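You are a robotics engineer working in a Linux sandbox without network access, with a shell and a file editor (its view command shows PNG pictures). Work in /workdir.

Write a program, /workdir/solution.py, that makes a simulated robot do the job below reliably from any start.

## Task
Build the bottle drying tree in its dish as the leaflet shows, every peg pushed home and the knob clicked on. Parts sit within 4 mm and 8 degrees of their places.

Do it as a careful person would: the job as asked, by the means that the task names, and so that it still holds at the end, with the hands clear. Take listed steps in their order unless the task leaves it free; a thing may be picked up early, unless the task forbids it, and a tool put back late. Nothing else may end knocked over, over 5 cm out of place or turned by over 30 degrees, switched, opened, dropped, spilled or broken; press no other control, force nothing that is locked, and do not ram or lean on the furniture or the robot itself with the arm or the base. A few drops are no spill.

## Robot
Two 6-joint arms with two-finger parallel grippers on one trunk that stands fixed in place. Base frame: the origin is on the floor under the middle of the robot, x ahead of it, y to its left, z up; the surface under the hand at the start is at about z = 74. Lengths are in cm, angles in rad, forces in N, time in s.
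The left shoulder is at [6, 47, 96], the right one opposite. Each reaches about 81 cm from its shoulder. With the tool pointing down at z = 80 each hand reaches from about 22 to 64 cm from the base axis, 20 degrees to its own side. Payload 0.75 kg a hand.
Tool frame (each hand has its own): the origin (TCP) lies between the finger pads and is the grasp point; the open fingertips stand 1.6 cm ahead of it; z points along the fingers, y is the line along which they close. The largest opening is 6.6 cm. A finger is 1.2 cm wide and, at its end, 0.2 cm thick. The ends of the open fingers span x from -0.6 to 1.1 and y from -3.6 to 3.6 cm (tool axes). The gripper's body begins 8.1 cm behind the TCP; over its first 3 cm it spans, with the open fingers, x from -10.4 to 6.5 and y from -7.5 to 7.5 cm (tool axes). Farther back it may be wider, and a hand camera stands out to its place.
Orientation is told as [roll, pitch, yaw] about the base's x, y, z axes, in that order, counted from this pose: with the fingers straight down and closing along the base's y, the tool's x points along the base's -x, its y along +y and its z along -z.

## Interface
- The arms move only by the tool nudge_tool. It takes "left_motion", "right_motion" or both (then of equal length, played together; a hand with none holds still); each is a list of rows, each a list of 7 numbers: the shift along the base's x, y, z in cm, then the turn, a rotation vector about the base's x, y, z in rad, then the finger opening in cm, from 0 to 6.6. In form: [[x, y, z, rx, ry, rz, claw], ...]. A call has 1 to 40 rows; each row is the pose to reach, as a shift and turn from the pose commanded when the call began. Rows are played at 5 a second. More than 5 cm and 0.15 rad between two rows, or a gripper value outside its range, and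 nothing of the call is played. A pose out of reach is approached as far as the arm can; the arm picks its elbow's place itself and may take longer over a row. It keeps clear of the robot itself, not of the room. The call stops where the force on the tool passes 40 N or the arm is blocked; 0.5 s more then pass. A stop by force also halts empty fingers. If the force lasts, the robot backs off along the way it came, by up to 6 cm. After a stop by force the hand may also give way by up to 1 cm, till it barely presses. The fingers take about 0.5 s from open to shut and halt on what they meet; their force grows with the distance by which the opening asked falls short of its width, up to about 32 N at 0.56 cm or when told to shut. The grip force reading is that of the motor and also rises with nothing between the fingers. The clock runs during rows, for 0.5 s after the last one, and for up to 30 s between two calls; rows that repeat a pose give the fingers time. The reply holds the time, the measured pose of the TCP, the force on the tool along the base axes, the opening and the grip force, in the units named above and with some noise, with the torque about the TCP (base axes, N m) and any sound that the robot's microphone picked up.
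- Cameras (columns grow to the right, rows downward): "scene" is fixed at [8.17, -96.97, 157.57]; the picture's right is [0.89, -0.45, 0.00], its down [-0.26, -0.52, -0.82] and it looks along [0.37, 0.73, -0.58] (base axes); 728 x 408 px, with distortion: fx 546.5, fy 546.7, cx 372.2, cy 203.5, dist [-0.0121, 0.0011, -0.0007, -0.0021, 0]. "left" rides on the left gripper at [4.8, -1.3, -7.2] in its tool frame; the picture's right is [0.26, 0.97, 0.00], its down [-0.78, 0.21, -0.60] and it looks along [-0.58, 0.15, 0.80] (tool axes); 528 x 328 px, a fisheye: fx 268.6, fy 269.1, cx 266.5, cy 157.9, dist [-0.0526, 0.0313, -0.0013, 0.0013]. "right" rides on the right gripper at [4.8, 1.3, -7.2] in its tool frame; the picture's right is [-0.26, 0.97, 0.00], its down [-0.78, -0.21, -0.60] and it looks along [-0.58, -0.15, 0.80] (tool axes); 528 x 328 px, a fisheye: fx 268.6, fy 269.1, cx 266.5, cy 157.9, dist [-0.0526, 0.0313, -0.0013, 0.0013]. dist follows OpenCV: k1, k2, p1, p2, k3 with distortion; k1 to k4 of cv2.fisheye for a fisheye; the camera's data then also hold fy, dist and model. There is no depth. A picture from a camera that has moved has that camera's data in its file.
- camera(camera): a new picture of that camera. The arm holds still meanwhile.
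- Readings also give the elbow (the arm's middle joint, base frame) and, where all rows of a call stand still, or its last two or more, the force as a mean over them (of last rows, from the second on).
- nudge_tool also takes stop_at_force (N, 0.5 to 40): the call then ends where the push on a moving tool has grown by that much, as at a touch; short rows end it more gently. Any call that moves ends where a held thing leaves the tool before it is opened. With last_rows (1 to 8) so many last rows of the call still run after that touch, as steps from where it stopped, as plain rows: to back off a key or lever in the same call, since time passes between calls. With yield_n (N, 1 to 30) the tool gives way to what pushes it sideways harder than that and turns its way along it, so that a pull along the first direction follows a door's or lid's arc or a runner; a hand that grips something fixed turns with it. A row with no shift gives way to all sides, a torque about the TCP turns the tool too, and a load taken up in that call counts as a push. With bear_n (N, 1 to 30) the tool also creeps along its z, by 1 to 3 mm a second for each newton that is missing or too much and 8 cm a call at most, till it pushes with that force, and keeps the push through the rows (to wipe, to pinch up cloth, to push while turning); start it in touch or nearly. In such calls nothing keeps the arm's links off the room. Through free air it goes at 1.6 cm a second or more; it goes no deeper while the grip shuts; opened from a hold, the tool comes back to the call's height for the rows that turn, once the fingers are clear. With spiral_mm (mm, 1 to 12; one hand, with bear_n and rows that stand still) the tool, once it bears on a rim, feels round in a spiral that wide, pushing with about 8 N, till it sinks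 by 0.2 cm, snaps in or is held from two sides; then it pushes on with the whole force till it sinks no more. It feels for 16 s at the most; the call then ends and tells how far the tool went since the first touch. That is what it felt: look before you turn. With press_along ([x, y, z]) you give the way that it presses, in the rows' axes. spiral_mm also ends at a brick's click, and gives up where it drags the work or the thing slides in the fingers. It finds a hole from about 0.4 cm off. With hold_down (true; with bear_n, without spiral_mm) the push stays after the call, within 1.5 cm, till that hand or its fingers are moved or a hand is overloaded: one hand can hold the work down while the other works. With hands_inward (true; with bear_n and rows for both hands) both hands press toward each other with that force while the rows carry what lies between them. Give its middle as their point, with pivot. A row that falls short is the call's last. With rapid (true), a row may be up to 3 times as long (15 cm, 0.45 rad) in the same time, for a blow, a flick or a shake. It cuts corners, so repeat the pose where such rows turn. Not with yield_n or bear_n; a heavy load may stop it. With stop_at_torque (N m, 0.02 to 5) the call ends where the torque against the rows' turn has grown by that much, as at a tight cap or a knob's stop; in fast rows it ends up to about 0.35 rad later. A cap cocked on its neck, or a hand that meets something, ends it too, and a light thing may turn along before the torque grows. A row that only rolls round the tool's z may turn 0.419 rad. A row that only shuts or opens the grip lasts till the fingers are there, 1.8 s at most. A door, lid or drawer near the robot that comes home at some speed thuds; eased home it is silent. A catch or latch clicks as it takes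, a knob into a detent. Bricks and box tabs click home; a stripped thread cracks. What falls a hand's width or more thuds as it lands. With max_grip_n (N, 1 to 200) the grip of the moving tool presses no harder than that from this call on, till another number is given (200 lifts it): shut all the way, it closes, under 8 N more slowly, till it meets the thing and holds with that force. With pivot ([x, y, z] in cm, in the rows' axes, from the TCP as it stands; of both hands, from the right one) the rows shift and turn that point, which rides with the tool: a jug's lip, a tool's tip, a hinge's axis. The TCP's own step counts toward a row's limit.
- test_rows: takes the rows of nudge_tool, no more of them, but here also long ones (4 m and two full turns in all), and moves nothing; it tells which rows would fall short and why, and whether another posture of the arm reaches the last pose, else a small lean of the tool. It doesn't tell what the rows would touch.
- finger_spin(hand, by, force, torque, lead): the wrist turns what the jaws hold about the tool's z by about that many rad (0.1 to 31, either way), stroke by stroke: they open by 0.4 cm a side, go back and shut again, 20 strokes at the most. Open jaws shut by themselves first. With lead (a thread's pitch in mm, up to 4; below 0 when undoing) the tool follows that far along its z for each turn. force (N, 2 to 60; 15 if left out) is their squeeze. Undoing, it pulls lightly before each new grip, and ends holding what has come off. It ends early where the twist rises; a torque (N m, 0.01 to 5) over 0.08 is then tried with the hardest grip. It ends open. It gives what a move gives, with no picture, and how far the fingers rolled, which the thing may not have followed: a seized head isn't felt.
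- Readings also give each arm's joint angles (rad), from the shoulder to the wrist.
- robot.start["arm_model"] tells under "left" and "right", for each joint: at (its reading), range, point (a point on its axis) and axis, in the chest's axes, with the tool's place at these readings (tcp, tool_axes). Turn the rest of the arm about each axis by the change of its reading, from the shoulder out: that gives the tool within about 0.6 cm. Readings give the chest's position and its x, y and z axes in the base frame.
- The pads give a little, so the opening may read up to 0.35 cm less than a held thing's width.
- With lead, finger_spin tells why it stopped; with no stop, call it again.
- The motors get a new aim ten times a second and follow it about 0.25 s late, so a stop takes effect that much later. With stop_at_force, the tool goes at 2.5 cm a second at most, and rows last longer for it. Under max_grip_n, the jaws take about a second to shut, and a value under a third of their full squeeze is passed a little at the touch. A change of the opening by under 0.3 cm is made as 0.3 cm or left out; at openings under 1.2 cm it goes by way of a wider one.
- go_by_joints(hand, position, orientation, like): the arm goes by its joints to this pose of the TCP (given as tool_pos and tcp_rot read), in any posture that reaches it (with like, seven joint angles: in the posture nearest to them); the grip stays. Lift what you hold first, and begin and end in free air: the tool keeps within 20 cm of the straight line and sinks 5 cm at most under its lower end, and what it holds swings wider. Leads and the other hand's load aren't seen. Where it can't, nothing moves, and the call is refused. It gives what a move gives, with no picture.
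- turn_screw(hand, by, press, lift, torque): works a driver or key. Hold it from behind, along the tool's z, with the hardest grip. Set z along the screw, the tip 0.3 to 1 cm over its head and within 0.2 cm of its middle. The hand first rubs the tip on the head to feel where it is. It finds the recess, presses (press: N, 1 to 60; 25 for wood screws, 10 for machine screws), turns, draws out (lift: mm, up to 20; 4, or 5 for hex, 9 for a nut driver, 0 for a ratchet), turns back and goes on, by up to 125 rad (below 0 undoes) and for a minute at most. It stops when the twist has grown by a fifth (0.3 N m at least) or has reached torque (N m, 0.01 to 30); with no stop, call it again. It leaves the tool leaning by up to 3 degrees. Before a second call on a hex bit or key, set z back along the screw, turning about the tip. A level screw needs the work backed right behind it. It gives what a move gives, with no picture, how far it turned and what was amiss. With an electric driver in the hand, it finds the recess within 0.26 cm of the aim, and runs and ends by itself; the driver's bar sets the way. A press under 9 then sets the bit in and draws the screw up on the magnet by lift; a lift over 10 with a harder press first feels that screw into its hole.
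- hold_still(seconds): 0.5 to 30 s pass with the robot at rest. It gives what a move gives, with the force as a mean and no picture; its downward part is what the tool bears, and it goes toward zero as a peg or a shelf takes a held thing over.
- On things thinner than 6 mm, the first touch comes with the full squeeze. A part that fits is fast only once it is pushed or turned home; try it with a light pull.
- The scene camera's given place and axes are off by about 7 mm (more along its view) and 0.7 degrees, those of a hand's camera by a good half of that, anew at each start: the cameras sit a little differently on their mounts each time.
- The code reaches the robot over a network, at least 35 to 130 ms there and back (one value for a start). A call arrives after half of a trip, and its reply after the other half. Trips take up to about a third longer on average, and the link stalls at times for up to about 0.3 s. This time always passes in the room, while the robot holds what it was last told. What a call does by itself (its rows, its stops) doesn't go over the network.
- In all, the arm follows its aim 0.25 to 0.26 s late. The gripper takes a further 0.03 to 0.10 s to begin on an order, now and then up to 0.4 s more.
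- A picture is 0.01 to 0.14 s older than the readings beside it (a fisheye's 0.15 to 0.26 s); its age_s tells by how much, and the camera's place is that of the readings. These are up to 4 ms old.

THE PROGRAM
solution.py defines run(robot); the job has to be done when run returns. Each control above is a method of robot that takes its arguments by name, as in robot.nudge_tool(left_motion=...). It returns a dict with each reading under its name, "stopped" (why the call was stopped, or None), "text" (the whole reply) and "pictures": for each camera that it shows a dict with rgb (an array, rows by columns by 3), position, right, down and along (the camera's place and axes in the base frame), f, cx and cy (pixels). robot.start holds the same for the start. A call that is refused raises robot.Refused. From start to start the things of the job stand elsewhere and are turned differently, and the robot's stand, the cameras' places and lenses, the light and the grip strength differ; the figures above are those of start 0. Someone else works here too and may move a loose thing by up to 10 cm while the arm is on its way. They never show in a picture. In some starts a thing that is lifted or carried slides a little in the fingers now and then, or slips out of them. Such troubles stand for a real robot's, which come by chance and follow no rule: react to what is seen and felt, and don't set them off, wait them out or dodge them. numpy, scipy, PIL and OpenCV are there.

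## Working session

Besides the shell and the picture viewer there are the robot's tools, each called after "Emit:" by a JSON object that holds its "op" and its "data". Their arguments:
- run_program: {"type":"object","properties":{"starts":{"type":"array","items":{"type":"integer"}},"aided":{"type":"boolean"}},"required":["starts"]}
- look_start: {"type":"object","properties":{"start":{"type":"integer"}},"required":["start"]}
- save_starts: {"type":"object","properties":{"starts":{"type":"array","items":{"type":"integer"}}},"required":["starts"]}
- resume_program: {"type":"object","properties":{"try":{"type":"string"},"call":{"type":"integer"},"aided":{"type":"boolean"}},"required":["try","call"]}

Start 0 reads:
t: 0.0
left_tool_pos: [36.74, 19.83, 101.28]
left_tcp_rot: [0.014, 0.016, -0.004]
left_wrist_force: [0.2, -0.5, -0.6]
left_ft_torque: [0.0, 0.01, 0.0]
left_width: 6.6
left_grasp_force: 0.0
left_joint angles: [0.723, 0.194, 0.0, 1.48, 0.002, 1.491, 0.719]
left_elbow: [14.69, 39.29, 124.31]
right_tool_pos: [32.05, -14.83, 106.25]
right_tcp_rot: [-0.016, 0.014, 0.005]
right_wrist_force: [0.9, 0.3, 0.2]
right_ft_torque: [-0.04, -0.01, 0.02]
right_width: 6.6
right_grasp_force: 0.0
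right_joint angles: [0.89, 0.204, 0.0, 1.299, 0.002, 1.662, 0.883]
right_elbow: [13.5, -37.8, 124.2]
chest position: [-0.01, -0.0, 96.0]
chest axes: [[1.0, -0.0002, 0.0], [0.0002, 1.0, 0.0], [0.0, 0.0, 1.0]]
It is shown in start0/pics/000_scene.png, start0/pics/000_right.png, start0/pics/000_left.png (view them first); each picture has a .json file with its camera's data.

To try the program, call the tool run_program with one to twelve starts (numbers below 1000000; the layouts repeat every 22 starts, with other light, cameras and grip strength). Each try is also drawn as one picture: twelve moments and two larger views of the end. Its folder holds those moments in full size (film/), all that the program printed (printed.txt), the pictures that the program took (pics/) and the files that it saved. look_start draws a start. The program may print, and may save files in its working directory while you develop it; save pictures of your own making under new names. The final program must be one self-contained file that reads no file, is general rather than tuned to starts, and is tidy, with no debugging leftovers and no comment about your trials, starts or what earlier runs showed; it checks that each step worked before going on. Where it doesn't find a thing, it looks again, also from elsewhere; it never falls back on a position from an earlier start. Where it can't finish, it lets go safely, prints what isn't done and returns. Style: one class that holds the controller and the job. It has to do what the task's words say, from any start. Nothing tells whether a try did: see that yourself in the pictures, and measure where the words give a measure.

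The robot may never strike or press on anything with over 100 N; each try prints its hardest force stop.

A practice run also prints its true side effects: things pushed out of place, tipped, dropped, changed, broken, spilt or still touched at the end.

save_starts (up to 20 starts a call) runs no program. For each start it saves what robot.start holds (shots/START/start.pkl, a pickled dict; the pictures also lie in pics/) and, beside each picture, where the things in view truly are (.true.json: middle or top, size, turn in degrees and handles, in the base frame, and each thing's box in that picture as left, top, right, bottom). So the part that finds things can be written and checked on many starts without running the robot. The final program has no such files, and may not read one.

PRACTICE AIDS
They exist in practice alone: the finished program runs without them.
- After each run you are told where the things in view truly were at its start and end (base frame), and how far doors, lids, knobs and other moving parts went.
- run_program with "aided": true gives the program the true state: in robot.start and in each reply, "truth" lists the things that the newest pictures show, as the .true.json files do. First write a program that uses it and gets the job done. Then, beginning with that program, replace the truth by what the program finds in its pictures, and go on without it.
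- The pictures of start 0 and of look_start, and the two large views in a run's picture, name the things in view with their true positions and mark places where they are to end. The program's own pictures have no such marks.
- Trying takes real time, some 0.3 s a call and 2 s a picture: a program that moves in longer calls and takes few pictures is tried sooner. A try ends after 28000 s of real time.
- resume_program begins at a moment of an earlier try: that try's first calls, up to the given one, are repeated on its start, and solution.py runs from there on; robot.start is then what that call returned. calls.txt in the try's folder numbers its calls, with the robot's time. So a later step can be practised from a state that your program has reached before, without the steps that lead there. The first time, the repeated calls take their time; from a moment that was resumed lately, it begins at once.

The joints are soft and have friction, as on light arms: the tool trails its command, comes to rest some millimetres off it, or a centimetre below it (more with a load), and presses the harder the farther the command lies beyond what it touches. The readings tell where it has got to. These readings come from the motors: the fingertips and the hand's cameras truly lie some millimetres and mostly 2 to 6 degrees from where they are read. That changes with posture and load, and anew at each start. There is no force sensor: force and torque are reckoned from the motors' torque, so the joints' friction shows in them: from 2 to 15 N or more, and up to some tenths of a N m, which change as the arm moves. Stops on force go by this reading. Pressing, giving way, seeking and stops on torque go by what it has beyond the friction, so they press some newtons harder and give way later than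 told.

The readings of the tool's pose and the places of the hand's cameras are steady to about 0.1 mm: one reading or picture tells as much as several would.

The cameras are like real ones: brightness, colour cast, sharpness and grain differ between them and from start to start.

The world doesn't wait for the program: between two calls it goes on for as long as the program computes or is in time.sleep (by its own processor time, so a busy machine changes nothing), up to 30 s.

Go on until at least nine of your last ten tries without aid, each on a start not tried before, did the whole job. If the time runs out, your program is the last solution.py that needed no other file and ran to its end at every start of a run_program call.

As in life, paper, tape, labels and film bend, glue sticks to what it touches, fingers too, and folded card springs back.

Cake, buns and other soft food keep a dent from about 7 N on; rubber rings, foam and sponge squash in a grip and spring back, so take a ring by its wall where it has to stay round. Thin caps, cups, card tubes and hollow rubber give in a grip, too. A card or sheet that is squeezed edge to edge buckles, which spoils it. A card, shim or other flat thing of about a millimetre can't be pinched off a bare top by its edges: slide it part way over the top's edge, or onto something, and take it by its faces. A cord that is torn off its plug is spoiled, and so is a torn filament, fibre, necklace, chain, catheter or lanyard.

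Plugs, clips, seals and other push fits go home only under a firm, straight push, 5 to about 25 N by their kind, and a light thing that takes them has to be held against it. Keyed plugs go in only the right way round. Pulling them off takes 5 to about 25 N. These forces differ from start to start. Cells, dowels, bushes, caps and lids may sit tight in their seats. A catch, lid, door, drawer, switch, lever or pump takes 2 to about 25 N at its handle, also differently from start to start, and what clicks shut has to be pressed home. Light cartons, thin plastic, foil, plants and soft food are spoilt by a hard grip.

```bash
cd /workdir; ls -laR . | head -50; for f in start0/pics/*.json; do echo $f; cat $f; echo; done
```

```text
.:
total 16
drwxr-xr-x  4 agent agent 4096 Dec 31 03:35 .
drwxr-xr-x 22 root  root  4096 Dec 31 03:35 ..
drwxr-xr-x  2 agent agent 4096 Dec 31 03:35 pics
drwxr-xr-x  3 agent agent 4096 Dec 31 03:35 start0

./pics:
total 8
drwxr-xr-x 2 agent agent 4096 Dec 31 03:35 .
drwxr-xr-x 4 agent agent 4096 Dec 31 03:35 ..

./start0:
total 12
drwxr-xr-x 3 agent agent 4096 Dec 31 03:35 .
drwxr-xr-x 4 agent agent 4096 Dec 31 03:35 ..
drwxr-xr-x 2 agent agent 4096 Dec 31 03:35 pics

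./start0/pics:
total 988
drwxr-xr-x 2 agent agent   4096 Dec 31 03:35 .
drwxr-xr-x 3 agent agent   4096 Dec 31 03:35 ..
-rw-r--r-- 1 agent agent    271 Jan  1  1970 000_left.json
-rw-r--r-- 1 agent agent 248440 Jan  1  1970 000_left.png
-rw-r--r-- 1 agent agent    275 Jan  1  1970 000_right.json
-rw-r--r-- 1 agent agent 266219 Jan  1  1970 000_right.png
-rw-r--r-- 1 agent agent    273 Jan  1  1970 000_scene.json
-rw-r--r-- 1 agent agent 471656 Jan  1  1970 000_scene.png
start0/pics/000_left.json
{"position": [32.02, 18.45, 108.45], "right": [-0.2518, 0.9676, 0.0175], "down": [0.7867, 0.1941, 0.5861], "along": [0.5637, 0.1614, -0.81], "f": 268.6, "cx": 266.5, "cy": 157.9, "fy": 269.1, "dist": [-0.0526, 0.0313, -0.0013, 0.0013], "model": "fisheye", "age_s": 0.214}
start0/pics/000_right.json
{"position": [27.3, -13.43, 113.48], "right": [0.2526, 0.9674, -0.0188], "down": [0.7849, -0.1935, 0.5886], "along": [0.5658, -0.1634, -0.8082], "f": 268.6, "cx": 266.5, "cy": 157.9, "fy": 269.1, "dist": [-0.0526, 0.0313, -0.0013, 0.0013], "model": "fisheye", "age_s": 0.191}
start0/pics/000_scene.json
{"position": [8.17, -96.97, 157.57], "right": [0.8942, -0.4477, 0.0], "down": [-0.2578, -0.515, -0.8175], "along": [0.366, 0.731, -0.5759], "f": 546.5, "cx": 372.2, "cy": 203.5, "fy": 546.7, "dist": [-0.0121, 0.0011, -0.0007, -0.0021, 0], "model": "radial", "age_s": 0.095}
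```

View /workdir/start0/pics/000_scene.png

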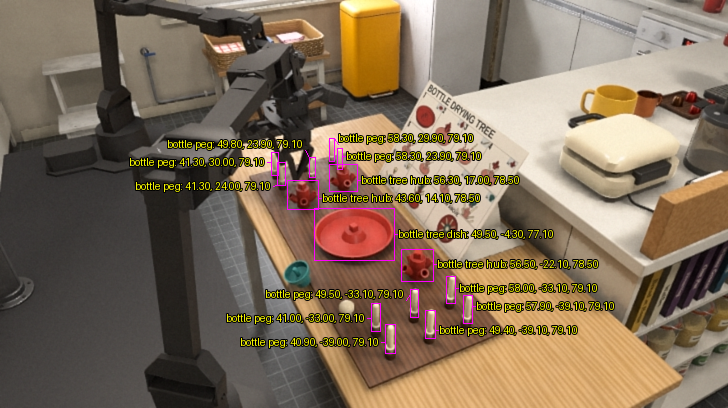

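View /workdir/start0/pics/000_right.png

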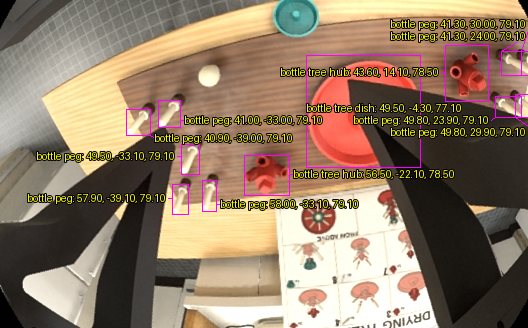

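View /workdir/start0/pics/000_left.png

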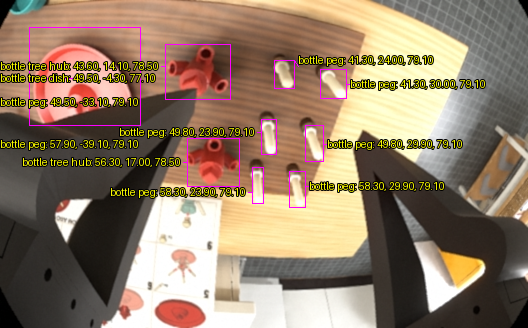

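Emit:
{"op": "save_starts", "data": {"starts": [0,1,2,3,4,5,6,7,8,9,10,11,12,13,14,15,16,17,18,19]}}

```text
shots/0: start.pkl, pics/000_scene.true.json, pics/000_right.true.json, pics/000_left.true.json
shots/1: start.pkl, pics/000_scene.true.json, pics/000_right.true.json, pics/000_left.true.json
shots/2: start.pkl, pics/000_scene.true.json, pics/000_right.true.json, pics/000_left.true.json
shots/3: start.pkl, pics/000_scene.true.json, pics/000_right.true.json, pics/000_left.true.json
shots/4: start.pkl, pics/000_scene.true.json, pics/000_right.true.json, pics/000_left.true.json
shots/5: start.pkl, pics/000_scene.true.json, pics/000_right.true.json, pics/000_left.true.json
shots/6: start.pkl, pics/000_scene.true.json, pics/000_right.true.json, pics/000_left.true.json
shots/7: start.pkl, pics/000_scene.true.json, pics/000_right.true.json, pics/000_left.true.json
shots/8: start.pkl, pics/000_scene.true.json, pics/000_right.true.json, pics/000_left.true.json
shots/9: start.pkl, pics/000_scene.true.json, pics/000_right.true.json, pics/000_left.true.json
shots/10: start.pkl, pics/000_scene.true.json, pics/000_right.true.json, pics/000_left.true.json
shots/11: start.pkl, pics/000_scene.true.json, pics/000_right.true.json, pics/000_left.true.json
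shots/12: start.pkl, pics/000_scene.true.json, pics/000_right.true.json, pics/000_left.true.json
shots/13: start.pkl, pics/000_scene.true.json, pics/000_right.true.json, pics/000_left.true.json
shots/14: start.pkl, pics/000_scene.true.json, pics/000_right.true.json, pics/000_left.true.json
shots/15: start.pkl, pics/000_scene.true.json, pics/000_right.true.json, pics/000_left.true.json
shots/16: start.pkl, pics/000_scene.true.json, pics/000_right.true.json, pics/000_left.true.json
shots/17: start.pkl, pics/000_scene.true.json, pics/000_right.true.json, pics/000_left.true.json
shots/18: start.pkl, pics/000_scene.true.json, pics/000_right.true.json, pics/000_left.true.json
shots/19: start.pkl, pics/000_scene.true.json, pics/000_right.true.json, pics/000_left.true.json
```

Emit:
{"op": "look_start", "data": {"start": 1}}

```text
t: 0.0
left_tool_pos: [36.53, 32.44, 102.5]
left_tcp_rot: [0.009, 0.019, -0.002]
left_wrist_force: [-0.3, -0.3, -0.7]
left_ft_torque: [0.0, 0.03, -0.01]
left_width: 6.61
left_grasp_force: 0.0
left_joint angles: [0.445, -0.049, 0.0, 1.747, 0.0, 1.466, 0.442]
left_elbow: [10.0, 45.1, 126.3]
right_tool_pos: [28.01, -6.8, 103.88]
right_tcp_rot: [-0.021, 0.012, 0.006]
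right_wrist_force: [0.7, -0.2, 0.6]
right_ft_torque: [-0.04, -0.02, 0.03]
right_width: 6.61
right_grasp_force: 0.0
right_joint angles: [1.07, 0.368, 0.0, 1.136, 0.0, 1.662, 1.063]
right_elbow: [13.91, -32.7, 121.81]
chest position: [0.0, 0.0, 96.0]
chest axes: [[1.0, 0.0, 0.0], [0.0, 1.0, 0.0], [0.0, 0.0, 1.0]]
pictures: runs/002_start1/pics/000_scene.png, runs/002_start1/pics/000_right.png, runs/002_start1/pics/000_left.png
```

```bash
cd /workdir; ls shots/0 shots/0/pics; cat shots/0/pics/000_scene.true.json; echo; python3 -c "
import pickle,pprint
d=pickle.load(open('shots/0/start.pkl','rb'))
for k,v in d.items():
    if k=='pictures':
        for c,p in v.items(): print(c,{a:(b.shape if hasattr(b,'shape') and a=='rgb' else b) for a,b in p.items()})
    else: print(k); pprint.pprint(v,width=200)
"; nproc; free -g; python3 -V; pip list 2>/dev/null
```

```text
shots/0:
pics
start.pkl

shots/0/pics:
000_left.json
000_left.png
000_left.true.json
000_right.json
000_right.png
000_right.true.json
000_scene.json
000_scene.png
000_scene.true.json
{"time_s": 0.0, "things": [{"name": "bottle tree dish", "centre": [49.5, -4.3, 77.1], "size": [18.6, 18.6, 4.2], "yaw": -78.0, "tilt": 0, "foot_top_z": [75.0, 79.2], "box": [314, 208, 394, 260]}, {"name": "bottle tree hub", "centre": [56.3, 17.0, 78.5], "size": [7.9, 7.9, 7.0], "yaw": 88.0, "tilt": 0, "foot_top_z": [75.0, 82.0], "box": [329, 164, 357, 191]}, {"name": "bottle peg", "centre": [41.3, 24.0, 79.1], "size": [1.7, 1.7, 8.2], "yaw": -90.0, "tilt": 0, "foot_top_z": [75.0, 83.2], "box": [277, 162, 285, 185]}, {"name": "bottle peg", "centre": [49.8, 23.9, 79.1], "size": [1.7, 1.7, 8.2], "yaw": -90.0, "tilt": 0, "foot_top_z": [75.0, 83.2], "box": [309, 157, 315, 177]}, {"name": "bottle peg", "centre": [58.3, 23.9, 79.1], "size":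 [1.7, 1.7, 8.2], "yaw": -90.0, "tilt": 0, "foot_top_z": [75.0, 83.2], "box": [337, 148, 342, 169]}, {"name": "bottle peg", "centre": [41.3, 30.0, 79.1], "size": [1.7, 1.7, 8.2], "yaw": -90.0, "tilt": 0, "foot_top_z": [75.0, 83.2], "box": [271, 152, 278, 175]}, {"name": "bottle tree hub", "centre": [56.5, -22.1, 78.5], "size": [7.9, 7.9, 7.0], "yaw": -90.0, "tilt": 0, "foot_top_z": [75.0, 82.0], "box": [401, 249, 433, 281]}, {"name": "bottle peg", "centre": [49.8, 29.9, 79.1], "size": [1.7, 1.7, 8.2], "yaw": -90.0, "tilt": 0, "foot_top_z": [75.0, 83.2]}, {"name": "bottle peg", "centre": [58.3, 29.9, 79.1], "size": [1.7, 1.7, 8.2], "yaw": -90.0, "tilt": 0, "foot_top_z": [75.0, 83.2], "box": [329, 138, 334, 161]}, {"name": "bottle peg", "centre": [41.0, -33.0, 79.1], "size": [1.7, 1.7, 8.2], "yaw": -90.0, "tilt": 0, "foot_top_z": [75.0, 83.2], "box": [371, 303, 380, 331]}, {"name": "bottle peg", "centre": [49.5, -33.1, 79.1], "size": [1.7, 1.7, 8.2], "yaw": -90.0, "tilt": 0, "foot_top_z": [75.0, 83.2], "box": [410, 289, 418, 317]}, {"name": "bottle tree hub", "centre": [43.6, 14.1, 78.5], "size": [7.9, 7.9, 7.0], "yaw": -105.0, "tilt": 0, "foot_top_z": [75.0, 82.0], "box": [287, 180, 318, 209]}, {"name": "bottle peg", "centre": [58.0, -33.1, 79.1], "size": [1.7, 1.7, 8.2], "yaw": -90.0, "tilt": 0, "foot_top_z": [75.0, 83.2], "box": [446, 276, 455, 303]}, {"name": "bottle peg", "centre": [40.9, -39.0, 79.1], "size": [1.7, 1.7, 8.2], "yaw": -90.0, "tilt": 0, "foot_top_z": [75.0, 83.2], "box": [385, 324, 395, 353]}, {"name": "bottle peg", "centre": [49.4, -39.1, 79.1], "size": [1.7, 1.7, 8.2], "yaw": -90.0, "tilt": 0, "foot_top_z": [75.0, 83.2], "box": [425, 310, 435, 338]}, {"name": "bottle peg", "centre": [57.9, -39.1, 79.1], "size": [1.7, 1.7, 8.2], "yaw": -90.0, "tilt": 0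, "foot_top_z": [75.0, 83.2], "box": [463, 295, 472, 323]}]}
stopped
None
text
('t: 0.0\n'
 'left_tool_pos: [36.74, 19.83, 101.28]\n'
 'left_tcp_rot: [0.014, 0.016, -0.004]\n'
 'left_wrist_force: [0.2, -0.5, -0.6]\n'
 'left_ft_torque: [0.0, 0.01, 0.0]\n'
 'left_width: 6.6\n'
 'left_grasp_force: 0.0\n'
 'left_joint angles: [0.723, 0.194, 0.0, 1.48, 0.002, 1.491, 0.719]\n'
 'left_elbow: [14.69, 39.29, 124.31]\n'
 'right_tool_pos: [32.05, -14.83, 106.25]\n'
 'right_tcp_rot: [-0.016, 0.014, 0.005]\n'
 'right_wrist_force: [0.9, 0.3, 0.2]\n'
 'right_ft_torque: [-0.04, -0.01, 0.02]\n'
 'right_width: 6.6\n'
 'right_grasp_force: 0.0\n'
 'right_joint angles: [0.89, 0.204, 0.0, 1.299, 0.002, 1.662, 0.883]\n'
 'right_elbow: [13.5, -37.8, 124.2]\n'
 'chest position: [-0.01, -0.0, 96.0]\n'
 'chest axes: [[1.0, -0.0002, 0.0], [0.0002, 1.0, 0.0], [0.0, 0.0, 1.0]]')
t
0.0
left_tool_pos
[36.74, 19.83, 101.28]
left_tcp_rot
[0.014, 0.016, -0.004]
left_wrist_force
[0.2, -0.5, -0.6]
left_ft_torque
[0.0, 0.01, 0.0]
left_width
6.6
left_grasp_force
0.0
left_joint angles
[0.723, 0.194, 0.0, 1.48, 0.002, 1.491, 0.719]
left_elbow
[14.69, 39.29, 124.31]
right_tool_pos
[32.05, -14.83, 106.25]
right_tcp_rot
[-0.016, 0.014, 0.005]
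right_wrist_force
[0.9, 0.3, 0.2]
right_ft_torque
[-0.04, -0.01, 0.02]
right_width
6.6
right_grasp_force
0.0
right_joint angles
[0.89, 0.204, 0.0, 1.299, 0.002, 1.662, 0.883]
right_elbow
[13.5, -37.8, 124.2]
chest position
[-0.01, -0.0, 96.0]
chest axes
[[1.0, -0.0002, 0.0], [0.0002, 1.0, 0.0], [0.0, 0.0, 1.0]]
scene {'position': array([  8.17, -96.97, 157.57]), 'right': array([ 0.8942, -0.4477,  0.    ]), 'down': array([-0.2578, -0.515 , -0.8175]), 'along': array([ 0.366 ,  0.731 , -0.5759]), 'f': 546.5, 'cx': 372.2, 'cy': 203.5, 'fy': 546.7, 'dist': array([-0.0121,  0.0011, -0.0007, -0.0021,  0.    ]), 'model': 'radial', 'age_s': 0.095, 'rgb': (408, 728, 3)}
right {'position': array([ 27.3 , -13.43, 113.48]), 'right': array([ 0.2526,  0.9674, -0.0188]), 'down': array([ 0.7849, -0.1935,  0.5886]), 'along': array([ 0.5658, -0.1634, -0.8082]), 'f': 268.6, 'cx': 266.5, 'cy': 157.9, 'fy': 269.1, 'dist': array([-0.0526,  0.0313, -0.0013,  0.0013]), 'model': 'fisheye', 'age_s': 0.191, 'rgb': (328, 528, 3)}
left {'position': array([ 32.02,  18.45, 108.45]), 'right': array([-0.2518,  0.9676,  0.0175]), 'down': array([0.7867, 0.1941, 0.5861]), 'along': array([ 0.5637,  0.1614, -0.81  ]), 'f': 268.6, 'cx': 266.5, 'cy': 157.9, 'fy': 269.1, 'dist': array([-0.0526,  0.0313, -0.0013,  0.0013]), 'model': 'fisheye', 'age_s': 0.214, 'rgb': (328, 528, 3)}
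arm_model
{'left': {'at': [0.72292, 0.19286, 0.0, 1.47969, 0.00122, 1.49069, 0.71942],
          'axis': [[0.0, 0.0, -1.0], [0.6616, 0.7499, 0.0], [0.0, 0.0, 0.0], [0.6616, 0.7499, 0.0], [-0.746, 0.6582, 0.1015], [0.6615, 0.75, -0.0013], [0.017, -0.0134, 0.9998]],
          'point': [[6.0, 47.0, -4.8], [6.0, 47.0, 0.0], [6.0, 47.0, 0.0], [14.69, 39.33, 28.3], [29.62, 26.17, 26.27], [37.08, 19.58, 25.26], [36.9, 19.72, 14.78]],
          'range': [[-3.05433, 3.05433], [-1.81514, 1.22173], [0.0, 0.0], [0.03491, 3.10669], [-3.05433, 3.05433], [-1.8326, 2.19911], [-3.05433, 3.05433]],
          'slides': [False, False, False, False, False, False, False],
          'tcp': [36.74, 19.85, 5.29],
          'tool_axes': [[-0.9999, 0.0025, 0.0163], [0.0027, 0.9999, 0.0133], [-0.0163, 0.0134, -0.9998]]},
 'right': {'at': [0.88959, 0.20368, 0.0, 1.29835, 0.00087, 1.66103, 0.88401],
           'axis': [[0.0, 0.0, 1.0], [-0.7768, 0.6298, 0.0], [0.0, 0.0, 0.0], [-0.7768, 0.6298, 0.0], [0.6283, 0.775, 0.0686], [-0.7768, 0.6297, 0.0009], [-0.0142, -0.0161, -0.9998]],
           'point': [[6.0, -47.0, -4.81], [6.0, -47.0, 0.0], [6.0, -47.0, 0.0], [13.5, -37.76, 28.17], [26.06, -22.26, 29.55], [32.34, -14.51, 30.23], [32.19, -14.68, 19.76]],
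           'range': [[-3.05433, 3.05433], [-1.81514, 1.22173], [0.0, 0.0], [0.03491, 3.10669], [-3.05433, 3.05433], [-1.8326, 2.19911], [-3.05433, 3.05433]],
           'slides': [False, False, False, False, False, False, False],
           'tcp': [32.07, -14.83, 10.26],
           'tool_axes': [[-0.9999, -0.0047, 0.0135], [-0.0049, 0.9999, -0.0161], [-0.0134, -0.0161, -0.9998]]}}
2
               total        used        free      shared  buff/cache   available
Mem:               3           0           3           0           0           3
Swap:              0           0           0
Python 3.13.15
```

View /workdir/runs/002_start1/pics/000_scene.png

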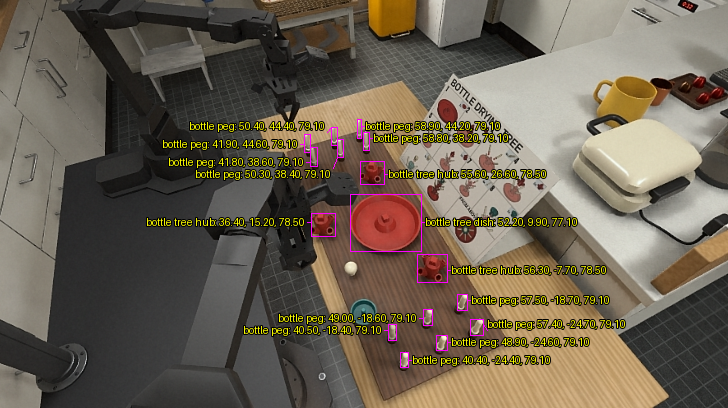

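```bash
cd /workdir; mkdir -p v; python3 -c "
import pickle,cv2,numpy as np
print(cv2.__version__)
import scipy; print(scipy.__version__, np.__version__)
for s in range(20):
    d=pickle.load(open(f'shots/{s}/start.pkl','rb'))
    p=d['pictures']['scene']
    print(s,p['position'],p['along'],p['f'],d['left_tool_pos'],d['right_tool_pos'],d['chest position'],d['arm_model']['left']['point'][1], d['pictures']['left']['f'])
d=pickle.load(open('shots/0/start.pkl','rb'))
im=d['pictures']['scene']['rgb'][:,:,::-1]
cv2.imwrite('v/a.png',cv2.resize(im[60:400,230:560],None,fx=3.5,fy=3.5,interpolation=cv2.INTER_CUBIC))
im=d['pictures']['right']['rgb'][:,:,::-1]
cv2.imwrite('v/b.png',cv2.resize(im[::-1,::-1],None,fx=3,fy=3,interpolation=cv2.INTER_CUBIC))
"; which gcc g++ cc; python3 -c "import mujoco"; python3 -c "import matplotlib"; python3 -c "import torch"
```

```text
4.12.0
1.16.1 2.3.5
0 [  8.17 -96.97 157.57] [ 0.366   0.731  -0.5759] 546.5 [36.74, 19.83, 101.28] [32.05, -14.83, 106.25] [-0.01, -0.0, 96.0] [6.0, 47.0, 0.0] 268.6
1 [ 27.75 -41.   156.55] [ 0.2474  0.5612 -0.7898] 368.9 [36.53, 32.44, 102.5] [28.01, -6.8, 103.88] [0.0, 0.0, 96.0] [6.0, 47.0, 0.0] 268.6
2 [ -7.54 -95.42 200.71] [ 0.3743  0.6137 -0.6952] 546.5 [37.57, 18.17, 99.47] [33.53, -10.8, 98.8] [0.0, 0.01, 95.98] [6.0, 47.0, 0.0] 268.6
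3 [ -7.7  -77.57 218.61] [ 0.3405  0.4977 -0.7978] 546.5 [30.91, 17.29, 105.04] [28.1, -6.53, 105.24] [0.01, 0.0, 96.0] [6.0, 47.0, 0.0] 268.6
4 [ -2.49  -4.08 206.  ] [ 0.2915  0.1362 -0.9468] 546.5 [42.98, 40.5, 98.84] [35.06, -1.41, 96.08] [0.02, 0.0, 96.02] [6.0, 47.0, 0.0] 268.6
5 [ 12.26 -43.78 157.45] [ 0.362   0.4911 -0.7923] 387.7 [32.86, 13.1, 101.1] [32.63, -13.5, 100.08] [-0.0, 0.0, 96.0] [6.0, 47.0, 0.0] 268.6
6 [  7.74 -74.66 139.87] [ 0.3699  0.616  -0.6955] 546.5 [27.79, 8.22, 108.54] [35.4, -22.25, 103.26] [-0.0, -0.01, 96.03] [6.0, 47.0, 0.0] 268.6
7 [-8.000e-02 -4.702e+01  1.896e+02] [ 0.388   0.4225 -0.8191] 546.5 [38.8, 31.8, 109.28] [34.81, -5.08, 100.54] [0.01, 0.01, 95.99] [6.0, 47.0, 0.0] 268.6
8 [ -5.39  97.68 200.48] [ 0.3101 -0.6468 -0.6968] 546.5 [34.17, 8.97, 98.99] [41.48, -21.46, 99.09] [0.0, -0.02, 96.02] [6.0, 47.0, 0.0] 268.6
9 [  8.61  61.43 179.38] [ 0.3366 -0.5622 -0.7554] 546.5 [33.85, 10.21, 99.89] [39.07, -26.28, 103.37] [0.01, 0.0, 96.0] [6.0, 47.0, 0.0] 268.6
10 [ 23.16 -53.66 157.37] [ 0.2495  0.5526 -0.7952] 370.9 [37.68, 17.94, 99.35] [36.56, -20.28, 102.9] [0.02, 0.01, 96.01] [6.0, 47.0, 0.0] 268.6
11 [-18.3  -96.29 204.57] [ 0.4404  0.551  -0.7088] 546.5 [26.86, 10.97, 106.17] [32.7, -13.31, 101.48] [-0.01, 0.02, 96.02] [6.0, 47.0, 0.0] 268.6
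12 [ 14.93  68.58 136.44] [ 0.3343 -0.7078 -0.6222] 461.2 [36.41, 20.5, 103.04] [38.31, -16.37, 96.23] [-0.0, 0.01, 95.99] [6.0, 47.0, 0.0] 268.6
13 [-26.55  85.8  211.99] [ 0.3693 -0.5124 -0.7753] 546.5 [26.94, 10.81, 107.94] [32.91, -12.8, 105.61] [-0.01, 0.01, 96.0] [6.0, 47.0, 0.0] 268.6
14 [-11.41  45.74 139.43] [ 0.562  -0.5387 -0.6276] 507.6 [36.14, 20.97, 102.95] [26.69, -11.13, 105.96] [0.0, -0.0, 96.01] [6.0, 47.0, 0.0] 268.6
15 [ -4.06 -63.18 178.53] [ 0.4651  0.5094 -0.724 ] 546.5 [31.54, 72.85, 106.22] [33.69, -70.62, 107.42] [-0.01, -0.01, 96.0] [6.0, 47.0, 0.0] 268.6
16 [ 13.33 -72.91 138.26] [ 0.4172  0.6416 -0.6437] 451.6 [34.63, 6.96, 101.39] [30.02, -18.78, 107.64] [-0.01, -0.02, 95.99] [6.0, 47.0, 0.0] 268.6
17 [  9.3  -51.65 158.42] [ 0.3918  0.4556 -0.7993] 396.2 [34.6, 6.61, 96.13] [36.67, -19.96, 99.7] [0.0, -0.01, 96.0] [6.0, 47.0, 0.0] 268.6
18 [-18.91  87.03 199.52] [ 0.4244 -0.5884 -0.6882] 546.5 [33.47, 11.19, 103.5] [35.6, -21.9, 104.75] [-0.0, -0.01, 95.99] [6.0, 47.0, 0.0] 268.6
19 [ 34.61  69.39 145.33] [ 0.1731 -0.7148 -0.6776] 411.4 [32.83, 13.22, 101.76] [32.99, -12.57, 103.58] [0.0, -0.0, 95.99] [6.0, 47.0, 0.0] 268.6which: no gcc in (/usr/local/sbin:/usr/local/bin:/usr/sbin:/usr/bin:/sbin:/bin)
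which: no g++ in (/usr/local/sbin:/usr/local/bin:/usr/sbin:/usr/bin:/sbin:/bin)
which: no cc in (/usr/local/sbin:/usr/local/bin:/usr/sbin:/usr/bin:/sbin:/bin)
Traceback (most recent call last):
  File "<string>", line 1, in <module>
    import matplotlib
ModuleNotFoundError: No module named 'matplotlib'
Traceback (most recent call last):
  File "<string>", line 1, in <module>
    import torch
ModuleNotFoundError: No module named 'torch'
```

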